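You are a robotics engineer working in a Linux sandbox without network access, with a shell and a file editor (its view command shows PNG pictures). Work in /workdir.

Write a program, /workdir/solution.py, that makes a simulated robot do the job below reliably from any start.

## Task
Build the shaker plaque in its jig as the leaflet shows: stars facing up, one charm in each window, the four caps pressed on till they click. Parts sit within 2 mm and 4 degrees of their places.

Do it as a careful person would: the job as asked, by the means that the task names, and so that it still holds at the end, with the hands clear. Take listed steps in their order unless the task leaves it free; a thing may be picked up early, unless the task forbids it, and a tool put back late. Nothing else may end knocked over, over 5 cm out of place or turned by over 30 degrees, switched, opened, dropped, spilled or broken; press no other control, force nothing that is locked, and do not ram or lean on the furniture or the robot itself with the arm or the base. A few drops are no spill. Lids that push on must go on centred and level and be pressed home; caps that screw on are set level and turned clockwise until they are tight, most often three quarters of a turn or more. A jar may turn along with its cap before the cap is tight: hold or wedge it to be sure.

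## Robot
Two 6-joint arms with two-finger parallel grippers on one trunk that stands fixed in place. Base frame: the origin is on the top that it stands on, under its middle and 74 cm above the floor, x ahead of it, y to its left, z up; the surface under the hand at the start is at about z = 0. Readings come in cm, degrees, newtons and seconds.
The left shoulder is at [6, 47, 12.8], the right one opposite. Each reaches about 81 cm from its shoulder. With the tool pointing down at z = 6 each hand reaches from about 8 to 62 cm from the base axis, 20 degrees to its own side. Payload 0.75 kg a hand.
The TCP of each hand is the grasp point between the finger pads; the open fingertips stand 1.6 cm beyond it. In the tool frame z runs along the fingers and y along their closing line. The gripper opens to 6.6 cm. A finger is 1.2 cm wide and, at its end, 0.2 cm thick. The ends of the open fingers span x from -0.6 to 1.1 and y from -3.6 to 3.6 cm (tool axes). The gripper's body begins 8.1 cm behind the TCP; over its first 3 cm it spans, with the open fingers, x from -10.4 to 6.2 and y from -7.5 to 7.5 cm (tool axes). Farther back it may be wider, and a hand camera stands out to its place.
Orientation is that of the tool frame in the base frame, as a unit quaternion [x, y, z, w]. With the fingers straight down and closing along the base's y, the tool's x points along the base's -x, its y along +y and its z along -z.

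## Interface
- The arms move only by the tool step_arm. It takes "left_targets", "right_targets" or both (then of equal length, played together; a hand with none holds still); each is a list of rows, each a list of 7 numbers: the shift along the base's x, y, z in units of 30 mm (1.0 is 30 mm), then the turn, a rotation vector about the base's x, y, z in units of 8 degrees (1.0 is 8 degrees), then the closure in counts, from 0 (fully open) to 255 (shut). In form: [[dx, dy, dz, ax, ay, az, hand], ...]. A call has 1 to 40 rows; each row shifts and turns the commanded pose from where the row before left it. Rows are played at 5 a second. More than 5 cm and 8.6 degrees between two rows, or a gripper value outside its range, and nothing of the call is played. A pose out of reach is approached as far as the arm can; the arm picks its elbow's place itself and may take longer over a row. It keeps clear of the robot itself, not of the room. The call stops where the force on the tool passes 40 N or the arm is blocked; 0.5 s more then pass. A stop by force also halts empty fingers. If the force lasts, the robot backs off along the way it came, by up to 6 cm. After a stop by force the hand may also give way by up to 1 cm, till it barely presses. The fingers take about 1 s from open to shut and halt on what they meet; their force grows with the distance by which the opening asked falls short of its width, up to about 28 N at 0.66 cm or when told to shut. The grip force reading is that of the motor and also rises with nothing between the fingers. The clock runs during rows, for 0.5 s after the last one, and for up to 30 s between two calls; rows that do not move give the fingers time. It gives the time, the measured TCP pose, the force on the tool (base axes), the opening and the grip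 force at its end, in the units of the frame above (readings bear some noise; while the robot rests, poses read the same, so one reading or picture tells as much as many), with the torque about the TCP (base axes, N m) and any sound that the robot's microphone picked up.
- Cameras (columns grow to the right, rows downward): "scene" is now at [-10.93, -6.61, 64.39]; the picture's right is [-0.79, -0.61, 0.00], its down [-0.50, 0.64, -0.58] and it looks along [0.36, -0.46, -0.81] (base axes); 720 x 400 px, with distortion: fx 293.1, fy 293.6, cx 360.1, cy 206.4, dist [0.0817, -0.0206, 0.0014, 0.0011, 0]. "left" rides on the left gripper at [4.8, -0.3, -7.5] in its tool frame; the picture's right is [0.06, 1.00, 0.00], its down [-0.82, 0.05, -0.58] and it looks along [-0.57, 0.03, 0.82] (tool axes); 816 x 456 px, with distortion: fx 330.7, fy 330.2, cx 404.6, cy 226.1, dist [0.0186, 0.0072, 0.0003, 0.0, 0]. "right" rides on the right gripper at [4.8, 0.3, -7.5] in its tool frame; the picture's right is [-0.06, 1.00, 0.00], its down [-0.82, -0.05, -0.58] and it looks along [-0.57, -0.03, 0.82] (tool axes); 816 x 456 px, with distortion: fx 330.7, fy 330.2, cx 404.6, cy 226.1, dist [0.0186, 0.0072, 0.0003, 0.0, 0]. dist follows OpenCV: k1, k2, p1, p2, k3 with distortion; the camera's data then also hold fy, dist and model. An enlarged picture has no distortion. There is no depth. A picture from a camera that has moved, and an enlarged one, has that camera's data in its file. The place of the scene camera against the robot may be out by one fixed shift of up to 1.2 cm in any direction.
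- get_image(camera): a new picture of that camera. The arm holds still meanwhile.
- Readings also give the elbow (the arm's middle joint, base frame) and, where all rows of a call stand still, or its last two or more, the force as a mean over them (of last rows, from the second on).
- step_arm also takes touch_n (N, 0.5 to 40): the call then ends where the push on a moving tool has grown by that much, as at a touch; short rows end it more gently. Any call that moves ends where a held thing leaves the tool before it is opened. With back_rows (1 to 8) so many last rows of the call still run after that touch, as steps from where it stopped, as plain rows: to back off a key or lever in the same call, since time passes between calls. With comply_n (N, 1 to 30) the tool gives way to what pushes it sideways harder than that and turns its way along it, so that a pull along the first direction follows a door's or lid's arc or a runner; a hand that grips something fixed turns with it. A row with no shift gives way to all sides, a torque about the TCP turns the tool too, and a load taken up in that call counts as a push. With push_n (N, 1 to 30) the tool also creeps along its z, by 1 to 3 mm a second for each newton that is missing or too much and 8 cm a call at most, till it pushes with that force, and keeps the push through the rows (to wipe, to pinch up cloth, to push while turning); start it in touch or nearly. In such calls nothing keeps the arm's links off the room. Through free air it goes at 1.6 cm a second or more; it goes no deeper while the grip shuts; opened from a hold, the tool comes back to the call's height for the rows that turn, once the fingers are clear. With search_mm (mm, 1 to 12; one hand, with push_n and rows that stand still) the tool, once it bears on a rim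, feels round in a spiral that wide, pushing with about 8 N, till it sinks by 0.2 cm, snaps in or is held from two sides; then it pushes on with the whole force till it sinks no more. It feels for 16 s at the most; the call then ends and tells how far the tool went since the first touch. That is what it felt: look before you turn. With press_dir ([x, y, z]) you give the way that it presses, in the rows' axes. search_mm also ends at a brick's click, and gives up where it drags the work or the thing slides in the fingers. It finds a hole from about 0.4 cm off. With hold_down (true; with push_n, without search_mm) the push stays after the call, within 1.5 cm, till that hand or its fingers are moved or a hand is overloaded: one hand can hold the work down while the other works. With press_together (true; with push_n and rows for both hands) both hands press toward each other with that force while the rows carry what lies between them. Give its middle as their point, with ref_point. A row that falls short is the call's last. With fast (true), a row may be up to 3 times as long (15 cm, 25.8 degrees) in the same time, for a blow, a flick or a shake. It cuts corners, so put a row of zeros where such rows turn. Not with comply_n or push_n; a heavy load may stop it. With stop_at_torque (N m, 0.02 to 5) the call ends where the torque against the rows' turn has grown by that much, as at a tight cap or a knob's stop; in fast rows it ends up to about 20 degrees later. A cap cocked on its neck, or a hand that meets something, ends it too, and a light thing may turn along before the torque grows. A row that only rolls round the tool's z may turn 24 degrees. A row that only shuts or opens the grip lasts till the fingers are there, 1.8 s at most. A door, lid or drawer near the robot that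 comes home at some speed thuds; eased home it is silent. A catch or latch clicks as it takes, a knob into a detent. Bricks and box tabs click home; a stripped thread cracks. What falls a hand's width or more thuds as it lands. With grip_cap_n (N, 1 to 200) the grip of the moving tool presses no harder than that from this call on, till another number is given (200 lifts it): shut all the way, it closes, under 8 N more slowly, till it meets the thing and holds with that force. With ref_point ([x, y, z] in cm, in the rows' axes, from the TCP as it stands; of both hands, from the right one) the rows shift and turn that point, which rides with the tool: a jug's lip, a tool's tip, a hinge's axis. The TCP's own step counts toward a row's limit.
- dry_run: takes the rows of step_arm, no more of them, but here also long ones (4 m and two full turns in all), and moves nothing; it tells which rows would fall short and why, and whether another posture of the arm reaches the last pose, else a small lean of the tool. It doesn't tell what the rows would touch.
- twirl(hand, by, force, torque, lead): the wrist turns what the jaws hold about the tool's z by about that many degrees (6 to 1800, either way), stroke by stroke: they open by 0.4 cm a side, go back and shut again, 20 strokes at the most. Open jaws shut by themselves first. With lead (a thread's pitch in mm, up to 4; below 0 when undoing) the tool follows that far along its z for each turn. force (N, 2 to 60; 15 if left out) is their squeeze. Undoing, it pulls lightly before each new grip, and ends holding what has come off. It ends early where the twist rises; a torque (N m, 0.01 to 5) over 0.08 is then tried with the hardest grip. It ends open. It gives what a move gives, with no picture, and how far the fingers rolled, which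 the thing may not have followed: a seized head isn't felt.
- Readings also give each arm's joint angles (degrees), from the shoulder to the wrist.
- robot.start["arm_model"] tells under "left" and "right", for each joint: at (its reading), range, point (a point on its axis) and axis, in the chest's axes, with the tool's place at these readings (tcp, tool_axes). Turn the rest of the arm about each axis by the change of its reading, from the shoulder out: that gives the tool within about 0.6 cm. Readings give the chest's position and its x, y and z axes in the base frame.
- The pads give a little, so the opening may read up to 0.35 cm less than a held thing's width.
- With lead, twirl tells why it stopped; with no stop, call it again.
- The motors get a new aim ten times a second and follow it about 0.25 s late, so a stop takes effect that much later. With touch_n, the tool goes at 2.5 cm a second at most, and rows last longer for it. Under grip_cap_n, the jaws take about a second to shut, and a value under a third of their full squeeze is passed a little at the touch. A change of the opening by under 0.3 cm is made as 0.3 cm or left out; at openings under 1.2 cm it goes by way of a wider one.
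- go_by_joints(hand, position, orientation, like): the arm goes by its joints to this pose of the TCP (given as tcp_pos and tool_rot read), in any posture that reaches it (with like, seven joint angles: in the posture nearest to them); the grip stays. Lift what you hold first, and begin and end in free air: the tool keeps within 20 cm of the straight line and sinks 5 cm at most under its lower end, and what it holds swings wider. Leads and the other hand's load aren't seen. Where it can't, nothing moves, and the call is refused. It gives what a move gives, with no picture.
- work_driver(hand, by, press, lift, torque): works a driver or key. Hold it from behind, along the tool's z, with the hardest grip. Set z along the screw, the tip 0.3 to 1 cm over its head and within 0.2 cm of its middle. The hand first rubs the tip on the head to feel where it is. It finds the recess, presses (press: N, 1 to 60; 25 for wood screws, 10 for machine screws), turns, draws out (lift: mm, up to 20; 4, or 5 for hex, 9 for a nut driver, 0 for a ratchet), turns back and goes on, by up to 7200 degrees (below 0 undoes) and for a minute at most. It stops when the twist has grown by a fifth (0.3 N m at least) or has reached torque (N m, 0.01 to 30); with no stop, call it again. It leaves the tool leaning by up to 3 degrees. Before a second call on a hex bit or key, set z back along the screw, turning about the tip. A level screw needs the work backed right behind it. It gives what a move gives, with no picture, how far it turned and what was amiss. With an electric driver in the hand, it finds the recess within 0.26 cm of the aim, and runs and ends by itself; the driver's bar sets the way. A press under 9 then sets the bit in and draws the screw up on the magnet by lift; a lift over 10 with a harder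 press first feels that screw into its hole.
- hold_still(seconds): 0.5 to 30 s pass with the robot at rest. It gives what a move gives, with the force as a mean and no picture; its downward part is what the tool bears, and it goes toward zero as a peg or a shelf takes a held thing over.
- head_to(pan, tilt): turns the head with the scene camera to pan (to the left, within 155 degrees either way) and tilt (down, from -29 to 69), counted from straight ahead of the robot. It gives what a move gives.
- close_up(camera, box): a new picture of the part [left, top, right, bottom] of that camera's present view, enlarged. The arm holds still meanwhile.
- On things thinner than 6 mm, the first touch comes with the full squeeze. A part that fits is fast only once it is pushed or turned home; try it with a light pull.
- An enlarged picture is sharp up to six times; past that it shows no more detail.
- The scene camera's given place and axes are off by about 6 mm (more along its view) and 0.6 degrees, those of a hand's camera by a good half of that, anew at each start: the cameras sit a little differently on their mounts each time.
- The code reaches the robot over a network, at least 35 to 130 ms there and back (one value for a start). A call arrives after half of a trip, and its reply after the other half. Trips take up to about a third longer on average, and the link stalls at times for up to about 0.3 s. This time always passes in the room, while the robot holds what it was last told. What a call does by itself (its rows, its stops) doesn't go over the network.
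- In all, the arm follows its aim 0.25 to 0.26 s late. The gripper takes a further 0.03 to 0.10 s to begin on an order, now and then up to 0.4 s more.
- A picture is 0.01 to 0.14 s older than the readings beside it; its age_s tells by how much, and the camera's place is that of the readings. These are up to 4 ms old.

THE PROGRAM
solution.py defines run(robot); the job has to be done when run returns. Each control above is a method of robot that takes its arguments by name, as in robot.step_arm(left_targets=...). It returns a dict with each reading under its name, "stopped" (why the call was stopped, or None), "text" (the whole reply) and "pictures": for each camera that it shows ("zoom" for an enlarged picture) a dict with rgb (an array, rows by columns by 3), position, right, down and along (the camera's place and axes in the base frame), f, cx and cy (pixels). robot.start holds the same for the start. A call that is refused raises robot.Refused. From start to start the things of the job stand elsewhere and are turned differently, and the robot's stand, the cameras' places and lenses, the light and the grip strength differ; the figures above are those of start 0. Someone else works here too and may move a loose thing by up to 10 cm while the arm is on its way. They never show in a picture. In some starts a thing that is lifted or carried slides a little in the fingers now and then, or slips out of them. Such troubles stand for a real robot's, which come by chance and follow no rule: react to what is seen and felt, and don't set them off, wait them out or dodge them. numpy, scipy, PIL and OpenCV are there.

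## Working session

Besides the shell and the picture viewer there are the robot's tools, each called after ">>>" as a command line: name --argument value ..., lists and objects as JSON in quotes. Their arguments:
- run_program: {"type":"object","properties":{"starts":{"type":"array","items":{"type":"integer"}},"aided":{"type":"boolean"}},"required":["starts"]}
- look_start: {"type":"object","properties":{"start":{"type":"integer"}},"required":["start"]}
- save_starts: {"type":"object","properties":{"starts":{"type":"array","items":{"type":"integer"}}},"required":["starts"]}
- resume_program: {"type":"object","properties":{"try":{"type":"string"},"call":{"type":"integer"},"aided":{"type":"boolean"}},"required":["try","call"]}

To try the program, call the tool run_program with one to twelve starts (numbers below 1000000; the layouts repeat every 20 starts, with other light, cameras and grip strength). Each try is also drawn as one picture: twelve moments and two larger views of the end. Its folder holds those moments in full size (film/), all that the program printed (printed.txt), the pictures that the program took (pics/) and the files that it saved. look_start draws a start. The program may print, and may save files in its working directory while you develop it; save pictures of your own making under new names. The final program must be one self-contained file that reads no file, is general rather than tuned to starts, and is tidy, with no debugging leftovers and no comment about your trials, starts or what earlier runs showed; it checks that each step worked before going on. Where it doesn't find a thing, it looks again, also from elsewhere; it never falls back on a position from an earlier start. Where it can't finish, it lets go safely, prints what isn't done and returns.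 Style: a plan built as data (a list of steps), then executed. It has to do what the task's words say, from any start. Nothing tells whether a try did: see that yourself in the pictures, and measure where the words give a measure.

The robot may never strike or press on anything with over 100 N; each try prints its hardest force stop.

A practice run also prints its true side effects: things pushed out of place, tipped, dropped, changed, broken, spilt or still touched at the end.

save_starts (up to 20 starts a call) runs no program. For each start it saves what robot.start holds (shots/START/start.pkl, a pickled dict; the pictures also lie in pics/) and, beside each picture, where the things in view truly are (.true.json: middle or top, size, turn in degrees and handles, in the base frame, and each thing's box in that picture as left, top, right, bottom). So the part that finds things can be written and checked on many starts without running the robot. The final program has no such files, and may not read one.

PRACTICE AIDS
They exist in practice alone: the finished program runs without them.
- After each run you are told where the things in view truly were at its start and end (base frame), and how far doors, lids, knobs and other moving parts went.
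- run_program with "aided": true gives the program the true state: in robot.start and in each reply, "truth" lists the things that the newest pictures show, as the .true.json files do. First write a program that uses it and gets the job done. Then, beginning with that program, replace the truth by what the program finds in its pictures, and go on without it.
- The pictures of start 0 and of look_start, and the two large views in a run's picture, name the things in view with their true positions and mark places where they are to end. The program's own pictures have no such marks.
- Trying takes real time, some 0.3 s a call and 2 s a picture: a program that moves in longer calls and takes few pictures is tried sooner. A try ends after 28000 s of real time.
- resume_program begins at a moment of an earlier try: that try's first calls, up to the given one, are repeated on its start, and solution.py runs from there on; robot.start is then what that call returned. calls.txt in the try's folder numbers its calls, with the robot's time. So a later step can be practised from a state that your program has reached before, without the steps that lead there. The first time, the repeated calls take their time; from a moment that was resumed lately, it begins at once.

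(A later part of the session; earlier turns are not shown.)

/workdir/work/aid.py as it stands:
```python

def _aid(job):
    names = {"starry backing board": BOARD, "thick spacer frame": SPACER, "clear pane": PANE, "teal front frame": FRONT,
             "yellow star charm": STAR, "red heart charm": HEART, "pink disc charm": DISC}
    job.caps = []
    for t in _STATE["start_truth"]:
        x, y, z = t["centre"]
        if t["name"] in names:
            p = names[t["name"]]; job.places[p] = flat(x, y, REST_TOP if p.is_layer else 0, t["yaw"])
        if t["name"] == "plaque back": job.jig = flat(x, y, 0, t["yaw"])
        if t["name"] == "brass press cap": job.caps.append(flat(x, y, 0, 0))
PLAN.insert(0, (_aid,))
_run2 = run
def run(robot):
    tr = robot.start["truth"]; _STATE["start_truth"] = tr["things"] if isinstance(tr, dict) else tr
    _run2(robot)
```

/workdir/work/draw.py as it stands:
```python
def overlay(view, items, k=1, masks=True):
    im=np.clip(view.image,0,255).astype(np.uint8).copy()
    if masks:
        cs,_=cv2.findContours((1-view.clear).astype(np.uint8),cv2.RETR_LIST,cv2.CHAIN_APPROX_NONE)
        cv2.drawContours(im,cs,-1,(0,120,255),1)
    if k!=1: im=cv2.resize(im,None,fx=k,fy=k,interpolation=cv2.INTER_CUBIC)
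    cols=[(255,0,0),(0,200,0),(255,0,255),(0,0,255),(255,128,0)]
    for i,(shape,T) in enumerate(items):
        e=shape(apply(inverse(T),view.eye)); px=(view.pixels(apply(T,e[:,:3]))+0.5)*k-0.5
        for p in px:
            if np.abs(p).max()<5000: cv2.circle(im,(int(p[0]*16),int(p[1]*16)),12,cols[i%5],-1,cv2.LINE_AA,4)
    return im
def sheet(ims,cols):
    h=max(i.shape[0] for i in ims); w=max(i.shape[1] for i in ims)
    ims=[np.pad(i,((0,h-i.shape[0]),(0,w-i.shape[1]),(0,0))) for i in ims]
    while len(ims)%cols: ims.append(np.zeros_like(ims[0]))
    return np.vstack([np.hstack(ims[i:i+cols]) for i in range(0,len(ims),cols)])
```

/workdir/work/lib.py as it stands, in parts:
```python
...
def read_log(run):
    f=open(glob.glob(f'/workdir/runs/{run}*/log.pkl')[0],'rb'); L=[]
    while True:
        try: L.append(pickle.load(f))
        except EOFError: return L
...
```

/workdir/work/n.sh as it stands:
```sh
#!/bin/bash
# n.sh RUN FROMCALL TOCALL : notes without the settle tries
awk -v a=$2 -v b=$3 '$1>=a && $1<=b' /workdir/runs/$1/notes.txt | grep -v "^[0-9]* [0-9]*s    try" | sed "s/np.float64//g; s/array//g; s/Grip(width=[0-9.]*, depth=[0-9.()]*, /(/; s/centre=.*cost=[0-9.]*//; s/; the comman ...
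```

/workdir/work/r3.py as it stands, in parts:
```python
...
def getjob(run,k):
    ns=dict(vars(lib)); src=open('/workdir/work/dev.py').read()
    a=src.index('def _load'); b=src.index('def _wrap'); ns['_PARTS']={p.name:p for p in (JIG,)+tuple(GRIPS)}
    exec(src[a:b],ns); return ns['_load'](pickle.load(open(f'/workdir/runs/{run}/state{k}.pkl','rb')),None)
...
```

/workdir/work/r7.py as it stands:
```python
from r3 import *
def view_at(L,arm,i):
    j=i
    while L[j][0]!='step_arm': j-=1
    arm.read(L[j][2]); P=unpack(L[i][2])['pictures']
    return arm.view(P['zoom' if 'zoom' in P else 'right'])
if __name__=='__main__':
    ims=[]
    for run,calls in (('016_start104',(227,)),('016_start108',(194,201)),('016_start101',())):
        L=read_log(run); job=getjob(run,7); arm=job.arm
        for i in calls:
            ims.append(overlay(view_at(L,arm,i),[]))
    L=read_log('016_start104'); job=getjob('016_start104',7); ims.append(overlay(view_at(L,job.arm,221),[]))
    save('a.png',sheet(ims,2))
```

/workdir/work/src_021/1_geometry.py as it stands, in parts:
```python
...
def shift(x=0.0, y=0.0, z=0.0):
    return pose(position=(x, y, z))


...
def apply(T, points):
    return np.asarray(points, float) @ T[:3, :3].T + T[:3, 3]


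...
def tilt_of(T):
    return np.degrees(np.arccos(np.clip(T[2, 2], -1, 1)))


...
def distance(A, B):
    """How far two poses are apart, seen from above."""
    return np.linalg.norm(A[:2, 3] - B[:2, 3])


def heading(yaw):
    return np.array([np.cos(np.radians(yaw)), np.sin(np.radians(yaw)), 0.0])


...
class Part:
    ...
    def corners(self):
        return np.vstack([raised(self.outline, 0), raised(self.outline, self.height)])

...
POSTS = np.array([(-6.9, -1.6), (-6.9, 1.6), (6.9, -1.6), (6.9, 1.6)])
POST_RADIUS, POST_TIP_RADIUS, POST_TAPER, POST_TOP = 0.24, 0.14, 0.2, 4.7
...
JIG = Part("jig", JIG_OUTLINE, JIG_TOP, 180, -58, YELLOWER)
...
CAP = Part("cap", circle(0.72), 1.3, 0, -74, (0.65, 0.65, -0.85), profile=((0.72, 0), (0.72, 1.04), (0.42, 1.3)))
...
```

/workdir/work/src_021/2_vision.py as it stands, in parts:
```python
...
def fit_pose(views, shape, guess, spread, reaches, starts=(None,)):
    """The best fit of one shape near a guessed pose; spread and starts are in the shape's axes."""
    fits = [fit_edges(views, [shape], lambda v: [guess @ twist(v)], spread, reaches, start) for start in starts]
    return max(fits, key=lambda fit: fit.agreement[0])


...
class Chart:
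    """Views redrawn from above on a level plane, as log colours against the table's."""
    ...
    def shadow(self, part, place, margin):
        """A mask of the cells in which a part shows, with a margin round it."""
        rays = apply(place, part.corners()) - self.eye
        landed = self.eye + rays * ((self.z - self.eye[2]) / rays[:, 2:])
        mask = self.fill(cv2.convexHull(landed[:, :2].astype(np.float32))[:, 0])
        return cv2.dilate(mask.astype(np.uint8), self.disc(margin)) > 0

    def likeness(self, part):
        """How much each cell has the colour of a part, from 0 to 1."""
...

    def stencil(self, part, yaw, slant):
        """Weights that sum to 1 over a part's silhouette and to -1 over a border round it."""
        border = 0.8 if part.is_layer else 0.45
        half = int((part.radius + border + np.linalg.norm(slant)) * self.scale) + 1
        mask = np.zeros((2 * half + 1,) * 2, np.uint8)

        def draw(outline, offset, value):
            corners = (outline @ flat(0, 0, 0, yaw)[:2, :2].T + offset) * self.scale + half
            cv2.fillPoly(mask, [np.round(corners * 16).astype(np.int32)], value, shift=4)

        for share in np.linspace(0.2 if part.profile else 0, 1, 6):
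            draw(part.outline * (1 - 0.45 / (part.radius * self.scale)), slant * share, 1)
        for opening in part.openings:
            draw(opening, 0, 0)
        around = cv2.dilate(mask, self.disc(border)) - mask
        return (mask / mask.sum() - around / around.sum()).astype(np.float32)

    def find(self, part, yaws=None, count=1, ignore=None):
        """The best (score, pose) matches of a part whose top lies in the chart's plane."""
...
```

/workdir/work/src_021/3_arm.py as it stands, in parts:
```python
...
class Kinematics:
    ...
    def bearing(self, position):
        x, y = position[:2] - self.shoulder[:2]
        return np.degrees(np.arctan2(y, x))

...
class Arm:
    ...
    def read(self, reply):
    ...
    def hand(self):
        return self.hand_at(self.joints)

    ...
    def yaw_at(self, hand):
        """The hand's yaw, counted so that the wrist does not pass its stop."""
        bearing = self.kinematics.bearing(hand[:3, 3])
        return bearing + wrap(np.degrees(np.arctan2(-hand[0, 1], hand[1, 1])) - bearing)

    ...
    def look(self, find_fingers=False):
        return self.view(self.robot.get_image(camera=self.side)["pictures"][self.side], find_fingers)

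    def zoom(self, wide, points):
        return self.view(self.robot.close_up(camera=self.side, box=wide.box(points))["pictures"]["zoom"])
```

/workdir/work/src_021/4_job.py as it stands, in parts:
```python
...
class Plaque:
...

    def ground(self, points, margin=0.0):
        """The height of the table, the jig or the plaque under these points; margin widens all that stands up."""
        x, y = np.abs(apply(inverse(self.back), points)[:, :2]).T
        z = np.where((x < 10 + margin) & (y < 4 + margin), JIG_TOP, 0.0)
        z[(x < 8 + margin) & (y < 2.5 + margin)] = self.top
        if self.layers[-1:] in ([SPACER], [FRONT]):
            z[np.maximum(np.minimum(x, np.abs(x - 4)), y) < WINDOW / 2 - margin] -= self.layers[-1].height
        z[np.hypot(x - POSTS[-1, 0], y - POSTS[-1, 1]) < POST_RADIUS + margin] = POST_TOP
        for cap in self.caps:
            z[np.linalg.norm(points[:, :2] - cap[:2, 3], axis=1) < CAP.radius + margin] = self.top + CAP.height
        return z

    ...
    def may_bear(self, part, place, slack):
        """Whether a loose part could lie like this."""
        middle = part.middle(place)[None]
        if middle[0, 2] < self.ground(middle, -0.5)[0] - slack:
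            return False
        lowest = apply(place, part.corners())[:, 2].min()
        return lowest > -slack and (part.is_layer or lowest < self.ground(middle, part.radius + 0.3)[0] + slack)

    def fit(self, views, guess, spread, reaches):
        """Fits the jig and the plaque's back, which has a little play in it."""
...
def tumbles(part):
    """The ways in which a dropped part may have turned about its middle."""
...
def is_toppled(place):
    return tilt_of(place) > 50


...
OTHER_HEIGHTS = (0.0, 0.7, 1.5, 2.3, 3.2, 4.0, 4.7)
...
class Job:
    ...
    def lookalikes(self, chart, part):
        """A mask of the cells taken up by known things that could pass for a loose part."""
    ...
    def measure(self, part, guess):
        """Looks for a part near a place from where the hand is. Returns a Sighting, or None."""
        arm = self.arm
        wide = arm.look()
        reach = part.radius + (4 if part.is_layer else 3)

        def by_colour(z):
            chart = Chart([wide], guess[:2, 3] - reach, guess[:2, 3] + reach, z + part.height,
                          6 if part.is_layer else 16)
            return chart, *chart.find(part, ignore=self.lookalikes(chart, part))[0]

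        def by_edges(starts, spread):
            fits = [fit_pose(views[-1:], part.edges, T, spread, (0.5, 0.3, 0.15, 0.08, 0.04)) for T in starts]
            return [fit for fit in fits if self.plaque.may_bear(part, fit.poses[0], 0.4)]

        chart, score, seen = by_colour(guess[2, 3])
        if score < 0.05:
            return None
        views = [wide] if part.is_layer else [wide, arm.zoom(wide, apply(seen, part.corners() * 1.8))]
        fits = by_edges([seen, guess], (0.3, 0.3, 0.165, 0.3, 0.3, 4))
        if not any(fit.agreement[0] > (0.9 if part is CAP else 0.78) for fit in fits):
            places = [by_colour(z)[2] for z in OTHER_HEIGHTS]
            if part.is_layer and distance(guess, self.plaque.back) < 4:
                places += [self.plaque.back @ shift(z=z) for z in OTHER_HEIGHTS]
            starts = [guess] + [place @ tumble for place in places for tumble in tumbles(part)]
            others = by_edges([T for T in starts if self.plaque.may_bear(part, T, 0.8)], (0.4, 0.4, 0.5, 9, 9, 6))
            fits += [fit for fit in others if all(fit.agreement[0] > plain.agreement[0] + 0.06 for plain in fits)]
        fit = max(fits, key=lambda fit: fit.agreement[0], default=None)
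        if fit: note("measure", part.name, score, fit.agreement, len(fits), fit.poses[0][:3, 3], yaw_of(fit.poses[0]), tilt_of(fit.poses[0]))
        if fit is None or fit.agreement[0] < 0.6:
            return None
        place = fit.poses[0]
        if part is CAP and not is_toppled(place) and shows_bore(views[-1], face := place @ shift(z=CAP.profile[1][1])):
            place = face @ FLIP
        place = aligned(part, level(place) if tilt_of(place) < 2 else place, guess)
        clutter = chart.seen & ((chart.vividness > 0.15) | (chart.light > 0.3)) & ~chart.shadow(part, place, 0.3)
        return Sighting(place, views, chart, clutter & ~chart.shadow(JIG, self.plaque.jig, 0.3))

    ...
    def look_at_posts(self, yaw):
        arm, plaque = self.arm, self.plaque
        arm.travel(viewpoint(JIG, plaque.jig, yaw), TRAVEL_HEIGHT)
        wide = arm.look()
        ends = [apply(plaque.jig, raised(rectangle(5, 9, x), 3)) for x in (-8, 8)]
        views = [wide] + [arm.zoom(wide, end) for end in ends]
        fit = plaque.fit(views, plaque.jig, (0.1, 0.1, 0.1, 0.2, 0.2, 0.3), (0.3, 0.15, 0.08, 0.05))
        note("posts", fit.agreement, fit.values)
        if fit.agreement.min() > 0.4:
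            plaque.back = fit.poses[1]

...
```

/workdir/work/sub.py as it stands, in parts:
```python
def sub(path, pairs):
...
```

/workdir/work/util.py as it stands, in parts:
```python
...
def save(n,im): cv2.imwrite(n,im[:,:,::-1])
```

```bash
cd /workdir/work && cat r3.py | head -30; cat lib.py | head -70; cat > q8.py <<'EOF'
from r7 import *
import re, glob
rows=[]
for line in open('entered.txt'):
    run,call=line.split()[:2]; call=int(call)
    if 'tilt\': 1' in line and re.search(r"tilt': 1[78]",line): continue
    nums=[float(x) for x in re.findall(r'-?\d+\.\d*',line.split('entered')[1])]
    rows.append((run,call,nums))
cache={}
for run,call,n in rows:
    if run not in cache:
        cache.clear(); cache[run]=(read_log(run),getjob(run,10))
    L,job=cache[run]; arm=job.arm
    arm.read(L[call][2]); h0=arm.hand
    b=arm.kinematics.bearing(h0[:3,3]); r=heading(b)[:2]; t=heading(b+90)[:2]
    g=np.array(n[1:3]); out=f"{run} {call} short {n[0]:.2f} bearing {b:.0f} yaw {arm.yaw_at(h0):.0f} rad {g@r:+.2f} tan {g@t:+.2f} z {n[3]:+.2f}"
    if n[0]<0.2:
        notes=open(f'../runs/{run}/notes.txt').read().splitlines()
        p=[l for l in notes if l.split()[0].isdigit() and call<int(l.split()[0])<call+8 and 'press 10' in l]
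        if p:
            arm.read(L[int(p[0].split()[0])+1][2]); d=arm.hand[:3,3]-h0[:3,3]
            out+=f" | pressed rad {(g+d[:2])@r:+.2f} tan {(g+d[:2])@t:+.2f} z {n[3]+d[2]:+.2f}"
    print(out)
EOF
python q8.py > q8.txt; grep -c . q8.txt; cut -c1-130 q8.txt | grep -v "^01[34]" | tail -66
```

```text
from lib import *
import lib
VERBOSE[0]=False
def getjob(run,k):
    ns=dict(vars(lib)); src=open('/workdir/work/dev.py').read()
    a=src.index('def _load'); b=src.index('def _wrap'); ns['_PARTS']={p.name:p for p in (JIG,)+tuple(GRIPS)}
    exec(src[a:b],ns); return ns['_load'](pickle.load(open(f'/workdir/runs/{run}/state{k}.pkl','rb')),None)
if __name__=='__main__':
  for run in ('015_start101','015_start102','015_start117'):
    L=read_log(run); job=getjob(run,10); arm=job.arm
    N=[l.split() for l in open(f'/workdir/runs/{run}/notes.txt')]
    idx=None
    for l in N:
        if len(l)>4 and l[2]=='=====': idx=int(l[5]) if l[4]=='fit_cap' else None; seen=[]
        if idx is None or len(l)<4: continue
        if l[2]=='refine' or (l[2:4]==['in','hand'] and len(seen)==1):
            i=int(l[0]); j=i
            while L[j][0]!='step_arm': j-=1
            arm.read(L[j][2])
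            V=[arm.view(unpack(L[m][2])['pictures'][c]) for m,c in ((i-1,'right'),(i,'zoom'))]
            for v in V: v.cover(apply(v.hand@inverse(GRIPS[CAP][0].hand),CAP.corners()),0.15)
            G=job.back@shift(z=3.6)
            f=fit_pose(V,FRONT.edges,G,(0.2,0.2,0.1,0.2,0.2,0.4),(0.4,0.25,0.12,0.06))
            seen.append((apply(f.poses[0],(*POSTS[idx],1.1)),f.agreement[0]))
            if len(seen)==2: print(run[-3:],i,idx,round(arm.yaw_at(arm.hand)),seen[0][0],seen[1][0]-seen[0][0],round(seen[0][1],2),round(seen[1][1],2))
"""Loads the src files into one namespace, with overlay helpers."""
import sys, glob, json, pickle, os
sys.path.insert(0,'/workdir/work')
_src=''.join(open(f).read()+'\n' for f in sorted(glob.glob('/workdir/src/[0-9]_*.py')))
exec(compile(_src,'sol','exec'))
exec(open('/workdir/work/draw.py').read())
from util import load, save
class FakeRobot:
    def __init__(s,start): s.start=start
def start_of(n): return pickle.load(open(f'/workdir/shots/{n%20}/start.pkl','rb'))
np.set_printoptions(precision=2,suppress=True,linewidth=200)
def note(*a):
    if VERBOSE[0]: print(CUR[0],*[f"{x:.2f}" if isinstance(x,float) else x for x in a])
def truth_near(*a): return None
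VERBOSE=[True]; CUR=[0]
def unpack(r):
    r=dict(r)
    if r.get('pictures'): r['pictures']={k:dict(p,rgb=cv2.imdecode(p['rgb'],1)) for k,p in r['pictures'].items()}
    return r
def read_log(run):
    f=open(glob.glob(f'/workdir/runs/{run}*/log.pkl')[0],'rb'); L=[]
    while True:
        try: L.append(pickle.load(f))
        except EOFError: return L
class End(BaseException): pass
class Replay:
    """Gives back the recorded replies; skips or repeats moves so as to stay in step with the pictures."""
    class Refused(Exception): pass
    def __init__(s,run,stop=10**9): s.L=read_log(run); s.start=unpack(s.L[0][2]); s.i=0; s.stop=stop; s.last=s.start
    def __getattr__(s,name):
        def call(**k):
            pic=name in('get_image','close_up')
            j=s.i+1
            if pic:
                while j<len(s.L) and s.L[j][0]!=name: j+=1
            elif j<len(s.L) and s.L[j][0] in('get_image','close_up'): return s.last
            if j>=len(s.L) or j>s.stop: raise End
            s.i=CUR[0]=j; r=unpack(s.L[j][2])
            if not pic: s.last=r
            return r
        return call
FITS=[]
_fe=fit_edges
def fit_edges(views,shapes,place,spread,reaches,start=None):
    f=_fe(views,shapes,place,spread,reaches,start)
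    if KEEP[0](CUR[0]):
        frozen=[[ (lambda e,E=sh(apply(inverse(T),v.eye)):E) for sh,T in zip(shapes,f.poses)] for v in views]
        FITS.append((CUR[0],views,frozen,f))
    return f
KEEP=[lambda i:False]
def show(name='a.png',cols=2,last=True,k=1):
    F=FITS
    if last: F=list({(f[0],len(f[2][0]),len(f[2][0][0](0))//60):f for f in FITS}.values())
    ims=[]
    for i,views,fr,f in F:
        for v,sh in zip(views,fr):
            im=overlay(v,list(zip(sh,f.poses)),k); cv2.putText(im,f'{i} {f.agreement}',(5,20),0,0.7,(255,255,0),2); ims.append(im)
    save('/workdir/work/'+name,sheet(ims,cols)); print(len(ims),'views')
def replay(run_,stop=10**9,keep=None,aid=False):
    if keep: KEEP[0]=lambda i:i in keep
    r=Replay(run_,stop)
    if aid and '_aid' not in globals():
        globals()['_STATE']={}; exec(open('/workdir/work/aid.py').read(),globals())
    try: run(r)
    except End: pass
    return r
def marked(view,shape,T,k=1,reach=0.05):
    im=overlay(view,[],k); m=match_edges(view,0,shape,T,reach)
    for p,o in zip(m.pixels,m.offsets):
        good=np.abs(o).min()<max(1,0.025*m.scale); p=(p+0.5)*k-0.5
77
015_start102 426 short 0.03 bearing 32 yaw 45 rad -0.04 tan -0.00 z -0.32 | pressed rad -0.09 tan -0.02 z -0.54
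015_start117 291 short -0.19 bearing 49 yaw 60 rad -0.14 tan -0.03 z -0.54 | pressed rad -0.16 tan +0.01 z -0.57
015_start117 345 short 0.05 bearing 45 yaw 60 rad +0.00 tan +0.00 z -0.30 | pressed rad -0.10 tan +0.02 z -0.58
015_start117 394 short 0.06 bearing 31 yaw 0 rad -0.07 tan +0.02 z -0.29 | pressed rad -0.11 tan +0.05 z -0.44
016_start101 339 short 0.04 bearing 57 yaw 45 rad -0.07 tan +0.03 z -0.31 | pressed rad -0.10 tan +0.03 z -0.52
016_start101 387 short 0.08 bearing 53 yaw 60 rad -0.06 tan +0.01 z -0.27 | pressed rad -0.06 tan +0.01 z -0.47
016_start101 430 short 0.01 bearing 40 yaw 60 rad -0.01 tan -0.02 z -0.34 | pressed rad -0.05 tan +0.01 z -0.51
016_start101 481 short -0.01 bearing 36 yaw 90 rad -0.10 tan -0.05 z -0.36 | pressed rad -0.07 tan -0.05 z -0.39
016_start117 375 short -0.05 bearing 49 yaw 60 rad -0.13 tan +0.01 z -0.40 | pressed rad -0.16 tan +0.05 z -0.62
016_start117 409 short 0.40 bearing 45 yaw 60 rad +0.13 tan +0.04 z +0.05
016_start117 429 short -0.03 bearing 45 yaw 60 rad -0.09 tan +0.01 z -0.38 | pressed rad -0.08 tan +0.03 z -0.47
016_start117 474 short 0.00 bearing 31 yaw 0 rad -0.04 tan +0.06 z -0.35 | pressed rad -0.02 tan +0.06 z -0.49
016_start117 513 short 0.38 bearing 28 yaw 45 rad +0.26 tan -0.06 z +0.03
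016_start117 533 short 0.41 bearing 28 yaw 45 rad +0.20 tan +0.02 z +0.06
016_start117 563 short 0.42 bearing 28 yaw 45 rad +0.09 tan -0.02 z +0.07
016_start117 605 short 0.04 bearing 28 yaw 75 rad -0.04 tan -0.00 z -0.31 | pressed rad -0.04 tan +0.01 z -0.48
018_start1005 326 short 0.03 bearing 57 yaw 60 rad -0.06 tan -0.02 z -0.33 | pressed rad -0.24 tan -0.01 z -0.63
018_start1005 377 short 0.03 bearing 57 yaw 60 rad -0.05 tan +0.00 z -0.33 | pressed rad -0.05 tan -0.00 z -0.47
018_start1020 392 short 0.02 bearing 55 yaw 75 rad -0.05 tan +0.05 z -0.33 | pressed rad -0.05 tan +0.07 z -0.47
018_start22 320 short -0.07 bearing 57 yaw 60 rad -0.08 tan -0.03 z -0.42 | pressed rad -0.08 tan -0.01 z -0.51
018_start22 372 short -0.10 bearing 53 yaw 45 rad -0.06 tan +0.03 z -0.45 | pressed rad -0.06 tan +0.02 z -0.49
018_start22 419 short 0.46 bearing 39 yaw 75 rad +0.09 tan +0.05 z +0.11
018_start22 436 short -0.05 bearing 39 yaw 75 rad -0.14 tan -0.05 z -0.40 | pressed rad -0.14 tan -0.06 z -0.42
018_start22 482 short 0.46 bearing 35 yaw 60 rad +0.14 tan +0.00 z +0.11
018_start22 496 short -0.02 bearing 35 yaw 60 rad -0.15 tan -0.05 z -0.37 | pressed rad -0.16 tan -0.07 z -0.44
018_start31 285 short -0.03 bearing 55 yaw 60 rad -0.06 tan +0.01 z -0.38 | pressed rad -0.08 tan +0.01 z -0.49
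018_start31 333 short 0.01 bearing 51 yaw 45 rad -0.02 tan -0.03 z -0.35 | pressed rad -0.07 tan -0.00 z -0.52
018_start31 382 short 0.38 bearing 38 yaw 75 rad +0.01 tan +0.04 z +0.03
018_start31 400 short 0.04 bearing 38 yaw 75 rad -0.07 tan -0.03 z -0.31 | pressed rad -0.07 tan +0.00 z -0.54
018_start31 452 short -0.01 bearing 34 yaw 45 rad -0.04 tan +0.00 z -0.36 | pressed rad -0.05 tan -0.01 z -0.48
019_start1001 345 short 0.04 bearing 54 yaw 75 rad -0.02 tan +0.02 z -0.31 | pressed rad +0.01 tan +0.03 z -0.43
019_start1001 491 short 0.05 bearing 50 yaw 75 rad +0.03 tan -0.02 z -0.30 | pressed rad +0.04 tan +0.00 z -0.47
019_start1001 537 short -0.02 bearing 37 yaw 60 rad -0.07 tan -0.01 z -0.37
019_start1001 582 short 0.01 bearing 37 yaw 75 rad -0.10 tan -0.02 z -0.34 | pressed rad -0.13 tan +0.01 z -0.40
019_start1001 692 short 0.04 bearing 34 yaw 75 rad -0.01 tan +0.01 z -0.31 | pressed rad -0.01 tan -0.01 z -0.47
019_start1007 333 short -0.16 bearing 53 yaw 75 rad -0.11 tan -0.04 z -0.51 | pressed rad -0.09 tan -0.04 z -0.65
019_start1007 436 short 0.08 bearing 49 yaw 75 rad +0.02 tan +0.01 z -0.27 | pressed rad -0.01 tan -0.01 z -0.52
019_start1007 536 short -0.03 bearing 35 yaw 75 rad +0.07 tan -0.05 z -0.38 | pressed rad +0.07 tan -0.02 z -0.44
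019_start1012 341 short -0.02 bearing 50 yaw 60 rad -0.04 tan -0.02 z -0.37 | pressed rad -0.08 tan -0.02 z -0.52
019_start1012 417 short -0.01 bearing 47 yaw 60 rad +0.05 tan +0.02 z -0.36 | pressed rad +0.06 tan +0.01 z -0.47
022_start1004 392 short -0.05 bearing 54 yaw 75 rad -0.08 tan +0.01 z -0.40 | pressed rad -0.14 tan +0.09 z -0.51
022_start1006 342 short 0.05 bearing 56 yaw 75 rad -0.04 tan +0.03 z -0.30 | pressed rad -0.09 tan +0.00 z -0.47
022_start1006 411 short -0.04 bearing 52 yaw 0 rad -0.09 tan +0.02 z -0.39 | pressed rad -0.15 tan +0.09 z -0.46
022_start1006 476 short 0.47 bearing 39 yaw 75 rad +0.12 tan +0.03 z +0.12
022_start1006 490 short 0.46 bearing 39 yaw 75 rad +0.08 tan +0.01 z +0.11
022_start1006 507 short 0.49 bearing 39 yaw 75 rad +0.08 tan +0.00 z +0.14
022_start1006 549 short -0.06 bearing 38 yaw 75 rad -0.14 tan +0.01 z -0.41 | pressed rad -0.14 tan +0.05 z -0.43
022_start1006 631 short 0.05 bearing 35 yaw -15 rad -0.06 tan -0.02 z -0.30 | pressed rad -0.06 tan +0.00 z -0.46
022_start1007 344 short -0.04 bearing 53 yaw 75 rad -0.02 tan +0.03 z -0.39 | pressed rad -0.03 tan +0.10 z -0.54
022_start1007 506 short 0.05 bearing 50 yaw 75 rad -0.04 tan +0.05 z -0.30 | pressed rad -0.06 tan -0.01 z -0.51
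022_start1007 636 short 0.40 bearing 34 yaw 75 rad +0.17 tan +0.00 z +0.05
022_start1007 650 short 0.35 bearing 35 yaw 75 rad +0.13 tan +0.06 z -0.00
022_start1007 666 short 0.02 bearing 35 yaw 75 rad -0.10 tan -0.04 z -0.33 | pressed rad -0.14 tan +0.02 z -0.43
022_start1007 937 short 0.05 bearing 31 yaw 75 rad -0.10 tan -0.02 z -0.30 | pressed rad -0.09 tan -0.00 z -0.46
022_start1012 376 short 0.03 bearing 50 yaw 60 rad -0.01 tan +0.07 z -0.32 | pressed rad -0.02 tan +0.05 z -0.46
022_start1012 586 short 0.31 bearing 47 yaw 60 rad +0.01 tan -0.04 z -0.04
022_start1012 603 short -0.02 bearing 47 yaw 60 rad -0.10 tan -0.03 z -0.37 | pressed rad -0.10 tan -0.03 z -0.44
022_start1012 728 short -0.04 bearing 33 yaw 60 rad -0.09 tan -0.03 z -0.39 | pressed rad -0.07 tan -0.03 z -0.49
022_start1012 835 short -0.03 bearing 30 yaw 60 rad +0.01 tan +0.03 z -0.39 | pressed rad +0.01 tan +0.01 z -0.46
022_start1018 358 short 0.42 bearing 58 yaw 72 rad +0.12 tan -0.03 z +0.07
022_start1018 370 short -0.01 bearing 58 yaw 72 rad -0.08 tan -0.02 z -0.36 | pressed rad -0.11 tan -0.08 z -0.49
022_start25 337 short 0.01 bearing 56 yaw 60 rad +0.02 tan -0.01 z -0.34 | pressed rad -0.11 tan -0.01 z -0.46
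022_start25 391 short -0.03 bearing 52 yaw 45 rad -0.09 tan -0.06 z -0.37 | pressed rad -0.08 tan -0.07 z -0.56
022_start25 433 short 0.44 bearing 39 yaw 75 rad +0.08 tan +0.02 z +0.09
022_start25 450 short 0.01 bearing 39 yaw 75 rad -0.01 tan +0.03 z -0.34 | pressed rad -0.07 tan +0.04 z -0.46
022_start25 498 short 0.08 bearing 35 yaw 75 rad -0.09 tan -0.06 z -0.27 | pressed rad -0.09 tan -0.08 z -0.47
```

```bash
cd /workdir/work && cat > q9.py <<'EOF'
import re,glob,numpy as np
for f in sorted(glob.glob('../runs/01[6-9]_*/notes.txt')+glob.glob('../runs/022*/notes.txt')):
    N=open(f).read().splitlines()
    for i,l in enumerate(N):
        m=re.match(r'(\d+) \d+s measure (cap|star charm|heart charm|disc charm) ([\d.-]+) \[([\d. ]+)\] \d+ \[(.*?)\] (\S+) (\S+)',l)
        if not m: continue
        s,a=float(m[3]),float(m[4]); p=np.array(m[5].split(),float)
        t=None
        if i+1<len(N) and 'truth' in N[i+1] and 'array' in N[i+1]:
            t=np.array(re.search(r'\[(.*?)\]',N[i+1])[1].split(','),float); tt=re.search(r"tilt': (\d+)",N[i+1])
        print(m[2].split()[0],f"{s:.2f} {a:.2f}",f.split('/')[2],m[1],'z',p[2],'tilt',m[7],'' if t is None else f"d {np.hypot(*(t-p)[:2]):.1f} tz {t[2]} tt {tt and tt[1]}")
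EOF
python q9.py > q9.txt; for k in cap star heart disc; do echo $k; grep "^$k" q9.txt | awk '$3>=0.6{print int($2*10)}' | sort -n | uniq -c | tr '\n' ';'; echo; done; grep "^cap" q9.txt | awk '$3>=0.6 && $2>=0.28 && $2<0.64' | sort -k2 | head -60;  grep -v "^cap" q9.txt | awk '$3>=0.6 && $2<0.5' | sort -k2 | head -30
```

```text
cap
      7 0;     28 1;      9 2;      1 3;     11 4;      4 5;     33 6;     87 7;    113 8;     59 9;
star
      1 6;      1 7;     23 8;     41 9;
heart
      2 7;     31 8;     39 9;
disc
     16 8;     36 9;
cap 0.28 0.83 019_start1007 638 z 4.13 tilt 177.71 d 2.1 tz 2.3 tt 180
cap 0.38 0.84 019_start1004 378 z 3.85 tilt 88.11 d 1.8 tz 4.3 tt 153
cap 0.40 0.92 022_start1007 427 z 0.75 tilt 90.36 d 2.5 tz 0.7 tt 89
cap 0.40 0.92 022_start1007 449 z 0.74 tilt 90.32 d 2.5 tz 0.7 tt 89
cap 0.40 0.93 022_start1007 438 z 0.74 tilt 90.33 d 2.5 tz 0.7 tt 89
cap 0.42 0.88 022_start1018 298 z 2.21 tilt 89.88 d 3.6 tz 0.7 tt 90
cap 0.43 0.87 022_start1007 460 z 0.75 tilt 89.99 d 1.6 tz 0.7 tt 89
cap 0.47 0.83 018_start1005 470 z 0.3 tilt 0.32 d 0.1 tz 0.7 tt 180
cap 0.48 0.73 022_start1007 774 z 1.42 tilt 175.08 d 7.2 tz 6.3 tt 29
cap 0.48 0.77 022_start1007 825 z 1.11 tilt 137.81 d 7.0 tz 6.2 tt 29
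cap 0.48 0.78 022_start1007 741 z 1.18 tilt 133.97 d 6.1 tz 7.3 tt 19
cap 0.49 0.75 022_start1007 854 z 1.32 tilt 141.26 d 6.3 tz 5.9 tt 28
cap 0.49 0.75 022_start1007 888 z 1.18 tilt 140.37 d 6.5 tz 6.0 tt 28
cap 0.54 0.97 022_start1006 421 z 4.19 tilt 0.01 
cap 0.56 0.66 022_start1012 786 z 1.04 tilt 174.51 d 0.8 tz 0.8 tt 118
cap 0.57 0.76 019_start1012 473 z 2.54 tilt 92.28 d 0.8 tz 2.4 tt 142
cap 0.58 0.63 022_start1007 801 z 1.8 tilt 143.19 d 8.4 tz 6.8 tt 41
cap 0.61 0.61 019_start1012 486 z 2.52 tilt 173.10 d 0.8 tz 2.4 tt 142
cap 0.61 0.61 019_start1012 564 z 2.67 tilt 97.56 d 0.4 tz 2.4 tt 142
cap 0.61 1.00 022_start1007 402 z 0.73 tilt 90.63 d 1.6 tz 0.7 tt 90
cap 0.62 0.96 018_start1020 345 z 4.7 tilt 88.44 d 0.3 tz 4.7 tt 90
cap 0.63 0.61 019_start1012 536 z 2.52 tilt 173.42 d 0.8 tz 2.4 tt 142
cap 0.63 0.84 022_start1007 892 z 1.11 tilt 140.37 d 1.4 tz 2.2 tt 41
cap 0.63 0.88 018_start31 343 z 4.22 tilt 0.05 
cap 0.63 0.97 022_start1007 299 z 4.31 tilt 90.23 d 2.9 tz 4.3 tt 90
cap 0.63 0.98 022_start1018 302 z 0.74 tilt 88.98 d 0.8 tz 0.7 tt 90
```

```bash
cd /workdir/work && cat q6.py; cat draw.py; work=1; cd ..; work/n.sh 022_start1007 398 480 150 | grep -v "^[0-9]* [0-9]*s grip"
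```

```text
from r7 import *
import time
ims=[]
for run,calls in (('019_start1004',(374,378,385,389,400)),('019_start1007',(590,594,601,605,616)),('019_start1012',(469,473,480,486,490))):
    L=read_log(run); job=getjob(run,int([l.split()[3] for l in open(f'/workdir/runs/{run}/notes.txt') if '=====' in l][-1])); arm=job.arm
    l=[l for l in open(f'/workdir/runs/{run}/notes.txt') if 'INJECTED' in l][-1]
    g=shift(*map(float,re.search(r'\[(.*)\]',l)[1].split()[:2]),4)
    for i in calls:
        w=view_at(L,arm,i-1); z=view_at(L,arm,i); arm.look=lambda: w; arm.zoom=lambda *a: z
        VERBOSE[0]=True; CUR[0]=i
        t=time.time(); s=job.measure(CAP,g)
        if s: g=s.place; print('     ',CAP.middle(g),g[:3,2],round(time.time()-t,1))
        ims.append(cv2.resize(marked(z,CAP.edges,g)[:,130:686],(278,228),interpolation=cv2.INTER_AREA))
save('a.png',sheet(ims,5))
def overlay(view, items, k=1, masks=True):
    im=np.clip(view.image,0,255).astype(np.uint8).copy()
    if masks:
        cs,_=cv2.findContours((1-view.clear).astype(np.uint8),cv2.RETR_LIST,cv2.CHAIN_APPROX_NONE)
        cv2.drawContours(im,cs,-1,(0,120,255),1)
    if k!=1: im=cv2.resize(im,None,fx=k,fy=k,interpolation=cv2.INTER_CUBIC)
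    cols=[(255,0,0),(0,200,0),(255,0,255),(0,0,255),(255,128,0)]
    for i,(shape,T) in enumerate(items):
        e=shape(apply(inverse(T),view.eye)); px=(view.pixels(apply(T,e[:,:3]))+0.5)*k-0.5
        for p in px:
            if np.abs(p).max()<5000: cv2.circle(im,(int(p[0]*16),int(p[1]*16)),12,cols[i%5],-1,cv2.LINE_AA,4)
    return im
def sheet(ims,cols):
    h=max(i.shape[0] for i in ims); w=max(i.shape[1] for i in ims)
    ims=[np.pad(i,((0,h-i.shape[0]),(0,w-i.shape[1]),(0,0))) for i in ims]
    while len(ims)%cols: ims.append(np.zeros_like(ims[0]))
    return np.vstack([np.hstack(ims[i:i+cols]) for i in range(0,len(ims),cols)])
398 610s measure cap 0.85 [0.96] 23 [ 34.3 -22.59 0.81] -2.81 90.68
398 610s truth (([ 33.3, -21.3, 0.7]), {'tilt': 90})
402 618s measure cap 0.61 [1.] 1 [ 34.3 -22.5 0.73] -2.78 90.63
402 618s truth (([ 33.3, -21.3, 0.7]), {'tilt': 90})
407 631s at grip [ 0.06 0.08 0.07 0.2 -0.24 -0.15] [0.8 0. 0.4]
408 633s shut 1.22 30.70 [ 0. 0.17 0.02 0.32 -0.13 0.2 ]
410 636s set down [21. -5.25 0.54] 0.00 0.00 90.30
423 664s measure cap 0.90 [0.99] 9 [21.11 -4.63 0.88] 0.09 90.15
423 664s truth (([20.1, -3.3, 0.7]), {'tilt': 89})
427 670s measure cap 0.40 [0.92] 2 [20.97 -5.68 0.75] -0.09 90.36
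427 670s truth (([20.1, -3.3, 0.7]), {'tilt': 89})
427 670s SETBACK the cap has moved
430 676s ===== 11 cap_post 1 t 675.80
434 679s measure cap 0.87 [0.99] 30 [21.12 -4.64 0.82] -0.30 90.14
434 679s truth (([20.1, -3.3, 0.7]), {'tilt': 89})
438 685s measure cap 0.40 [0.93] 2 [20.99 -5.67 0.74] -0.07 90.33
438 685s truth (([20.1, -3.3, 0.7]), {'tilt': 89})
438 685s SETBACK the cap has moved
441 691s ===== 11 cap_post 1 t 691.30
445 695s measure cap 0.87 [0.99] 32 [21.13 -4.63 0.82] -0.52 90.15
445 695s truth (([20.1, -3.3, 0.7]), {'tilt': 89})
449 700s measure cap 0.40 [0.92] 2 [21. -5.67 0.74] -0.03 90.32
449 700s truth (([20.1, -3.3, 0.7]), {'tilt': 89})
449 700s SETBACK the cap has moved
452 707s ===== 11 cap_post 1 t 706.70
456 710s measure cap 0.87 [0.99] 29 [21.12 -4.66 0.83] -0.31 90.12
456 710s truth (([20.1, -3.3, 0.7]), {'tilt': 89})
460 716s measure cap 0.43 [0.87] 1 [20.99 -4.64 0.75] -0.26 89.99
460 716s truth (([20.1, -3.3, 0.7]), {'tilt': 89})
466 733s at grip [-0.06 0.03 0.08 0.32 -0.19 0.11] [ 0.2 -1.2 -0.3]
467 737s shut 1.33 32.80 [-0.06 0.02 -0.03 0.24 0.04 0.19]
469 739s set down [21. -5.25 0.59] 90.00 24.00 23.75
```

```bash
cd /workdir/work && cat > q2.py <<'EOF'
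from r7 import *
ims=[]
for run,calls in (('022_start1007',(397,402,422,423,426,427)),('022_start25',(401,407)),('022_start1004',(420,))):
    L=read_log(run); job=getjob(run,10); arm=job.arm
    for i in calls: ims.append(cv2.resize(overlay(view_at(L,arm,i),[],masks=True),(408,228),interpolation=cv2.INTER_AREA))
save('a.png',sheet(ims,3))
EOF
python q2.py
```

```text
(no output)
```

View /workdir/work/a.png

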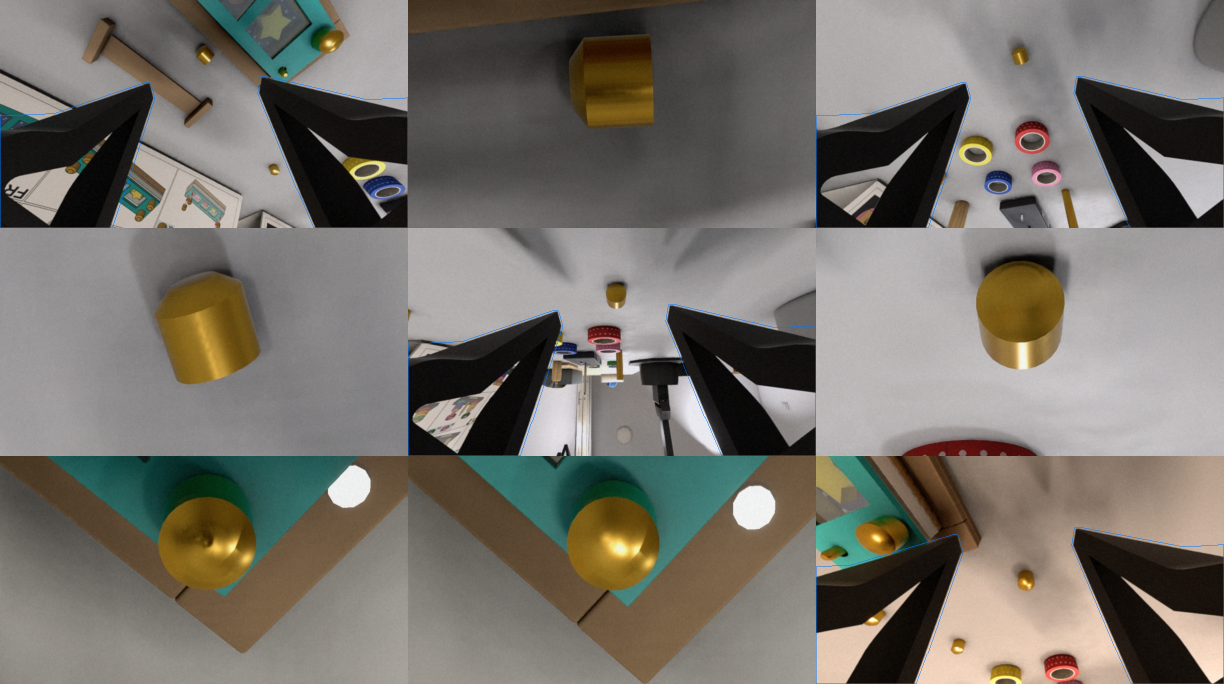

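```bash
cd /workdir/work && cat sub.py && cat > e1.py <<'EOF'
from sub import sub
sub('/workdir/src/2_vision.py',[
('''    def stencil(self, part, yaw, slant):''','''    def coverage(self, part, place, ignore):
        """How much of a part's silhouette has its colour."""
        cells = self.shadow(part, place, 0) & self.seen
        return (self.likeness(part) * ~ignore)[cells].sum() / max(cells.sum(), (part.radius * self.scale) ** 2)

    def stencil(self, part, yaw, slant):'''),
])
sub('/workdir/src/4_job.py',[
('''    def ground(self, points, margin=0.0):''','''    def cap_seat(self, index):
        return self.back @ shift(*POSTS[index], self.top)

    def post_under(self, cap):
        """The index of the post that a cap sits on, or None."""
        if cap[2, 3] < POST_TOP - 0.2 and tilt_of(cap) < 15:
            return next((i for i in range(len(POSTS)) if distance(cap, self.cap_seat(i)) < 0.5), None)

    def ground(self, points, margin=0.0):'''),
(('''        def by_colour(z):''','''        fit = max(fits, key=lambda fit: fit.agreement[0], default=None)'''),
'''        def by_colour(z):
            chart = Chart([wide], guess[:2, 3] - reach, guess[:2, 3] + reach, z + part.height,
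                          6 if part.is_layer else 16)
            return chart, *chart.find(part, ignore=self.lookalikes(chart, part))[0]

        def by_edges(starts, spread):
            fits = [fit_pose(views[-1:], part.edges, T, spread, (0.5, 0.3, 0.15, 0.08, 0.04)) for T in starts]
            return [fit for fit in fits if plaque.may_bear(part, fit.poses[0], 0.4)
                    and (part.is_layer or chart.coverage(part, fit.poses[0], self.lookalikes(chart, part)) > 0.45)]

        def convinces(fit):
            # From above, a toppled cap looks much like an upright one.
            in_doubt = part is CAP and not is_toppled(fit.poses[0]) and plaque.post_under(fit.poses[0]) is None
            return fit.agreement[0] > (0.9 if in_doubt else 0.76)

        chart, score, seen = by_colour(guess[2, 3])
        if score < (0.05 if part.is_layer else 0.15):
            return None
        views = [wide] if part.is_layer else [wide, arm.zoom(wide, apply(seen, part.corners() * 1.8))]
        seats = [shift(z=0.1) @ plaque.cap_seat(i) for i in range(len(POSTS)) if part is CAP]
        fits = by_edges([seen, guess] + [T for T in seats if distance(T, seen) < 1.5], (0.3, 0.3, 0.165, 0.3, 0.3, 4))
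        if not any(map(convinces, fits)):
            places = [by_colour(z)[2] for z in OTHER_HEIGHTS]
            if part.is_layer and distance(guess, plaque.back) < 4:
                places += [plaque.back @ shift(z=z) for z in OTHER_HEIGHTS]
            starts = [guess] + [place @ tumble for place in places for tumble in tumbles(part)]
            others = by_edges([T for T in starts if plaque.may_bear(part, T, 0.8)], (0.4, 0.4, 0.5, 9, 9, 6))
            fits += [fit for fit in others if all(fit.agreement[0] > plain.agreement[0] + 0.06 for plain in fits)]
'''),
('''        arm = self.arm
        wide = arm.look()
        reach = part.radius''','''        arm, plaque = self.arm, self.plaque
        wide = arm.look()
        reach = part.radius'''),
('''~chart.shadow(JIG, self.plaque.jig, 0.3))''','''~chart.shadow(JIG, plaque.jig, 0.3))'''),
])
EOF
python e1.py && sed -n '/def measure/,/def scout/p' ../src/4_job.py | tail -28
```

```text
def sub(path, pairs):
    s=open(path).read()
    for a,b in pairs:
        if isinstance(a,tuple):
            i=s.index(a[0]); j=s.index(a[1],i); s=s[:i]+b+s[j:]
        else:
            assert a in s,a; s=s.replace(a,b)
    open(path,'w').write(s)
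            in_doubt = part is CAP and not is_toppled(fit.poses[0]) and plaque.post_under(fit.poses[0]) is None
            return fit.agreement[0] > (0.9 if in_doubt else 0.76)

        chart, score, seen = by_colour(guess[2, 3])
        if score < (0.05 if part.is_layer else 0.15):
            return None
        views = [wide] if part.is_layer else [wide, arm.zoom(wide, apply(seen, part.corners() * 1.8))]
        seats = [shift(z=0.1) @ plaque.cap_seat(i) for i in range(len(POSTS)) if part is CAP]
        fits = by_edges([seen, guess] + [T for T in seats if distance(T, seen) < 1.5], (0.3, 0.3, 0.165, 0.3, 0.3, 4))
        if not any(map(convinces, fits)):
            places = [by_colour(z)[2] for z in OTHER_HEIGHTS]
            if part.is_layer and distance(guess, plaque.back) < 4:
                places += [plaque.back @ shift(z=z) for z in OTHER_HEIGHTS]
            starts = [guess] + [place @ tumble for place in places for tumble in tumbles(part)]
            others = by_edges([T for T in starts if plaque.may_bear(part, T, 0.8)], (0.4, 0.4, 0.5, 9, 9, 6))
            fits += [fit for fit in others if all(fit.agreement[0] > plain.agreement[0] + 0.06 for plain in fits)]
        fit = max(fits, key=lambda fit: fit.agreement[0], default=None)
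        if fit: note("measure", part.name, score, fit.agreement, len(fits), fit.poses[0][:3, 3], yaw_of(fit.poses[0]), tilt_of(fit.poses[0]))
        if fit is None or fit.agreement[0] < 0.6:
            return None
        place = fit.poses[0]
        if part is CAP and not is_toppled(place) and shows_bore(views[-1], face := place @ shift(z=CAP.profile[1][1])):
            place = face @ FLIP
        place = aligned(part, level(place) if tilt_of(place) < 2 else place, guess)
        clutter = chart.seen & ((chart.vividness > 0.15) | (chart.light > 0.3)) & ~chart.shadow(part, place, 0.3)
        return Sighting(place, views, chart, clutter & ~chart.shadow(JIG, plaque.jig, 0.3))

    def scout(self, part, x, y, yaw):
```

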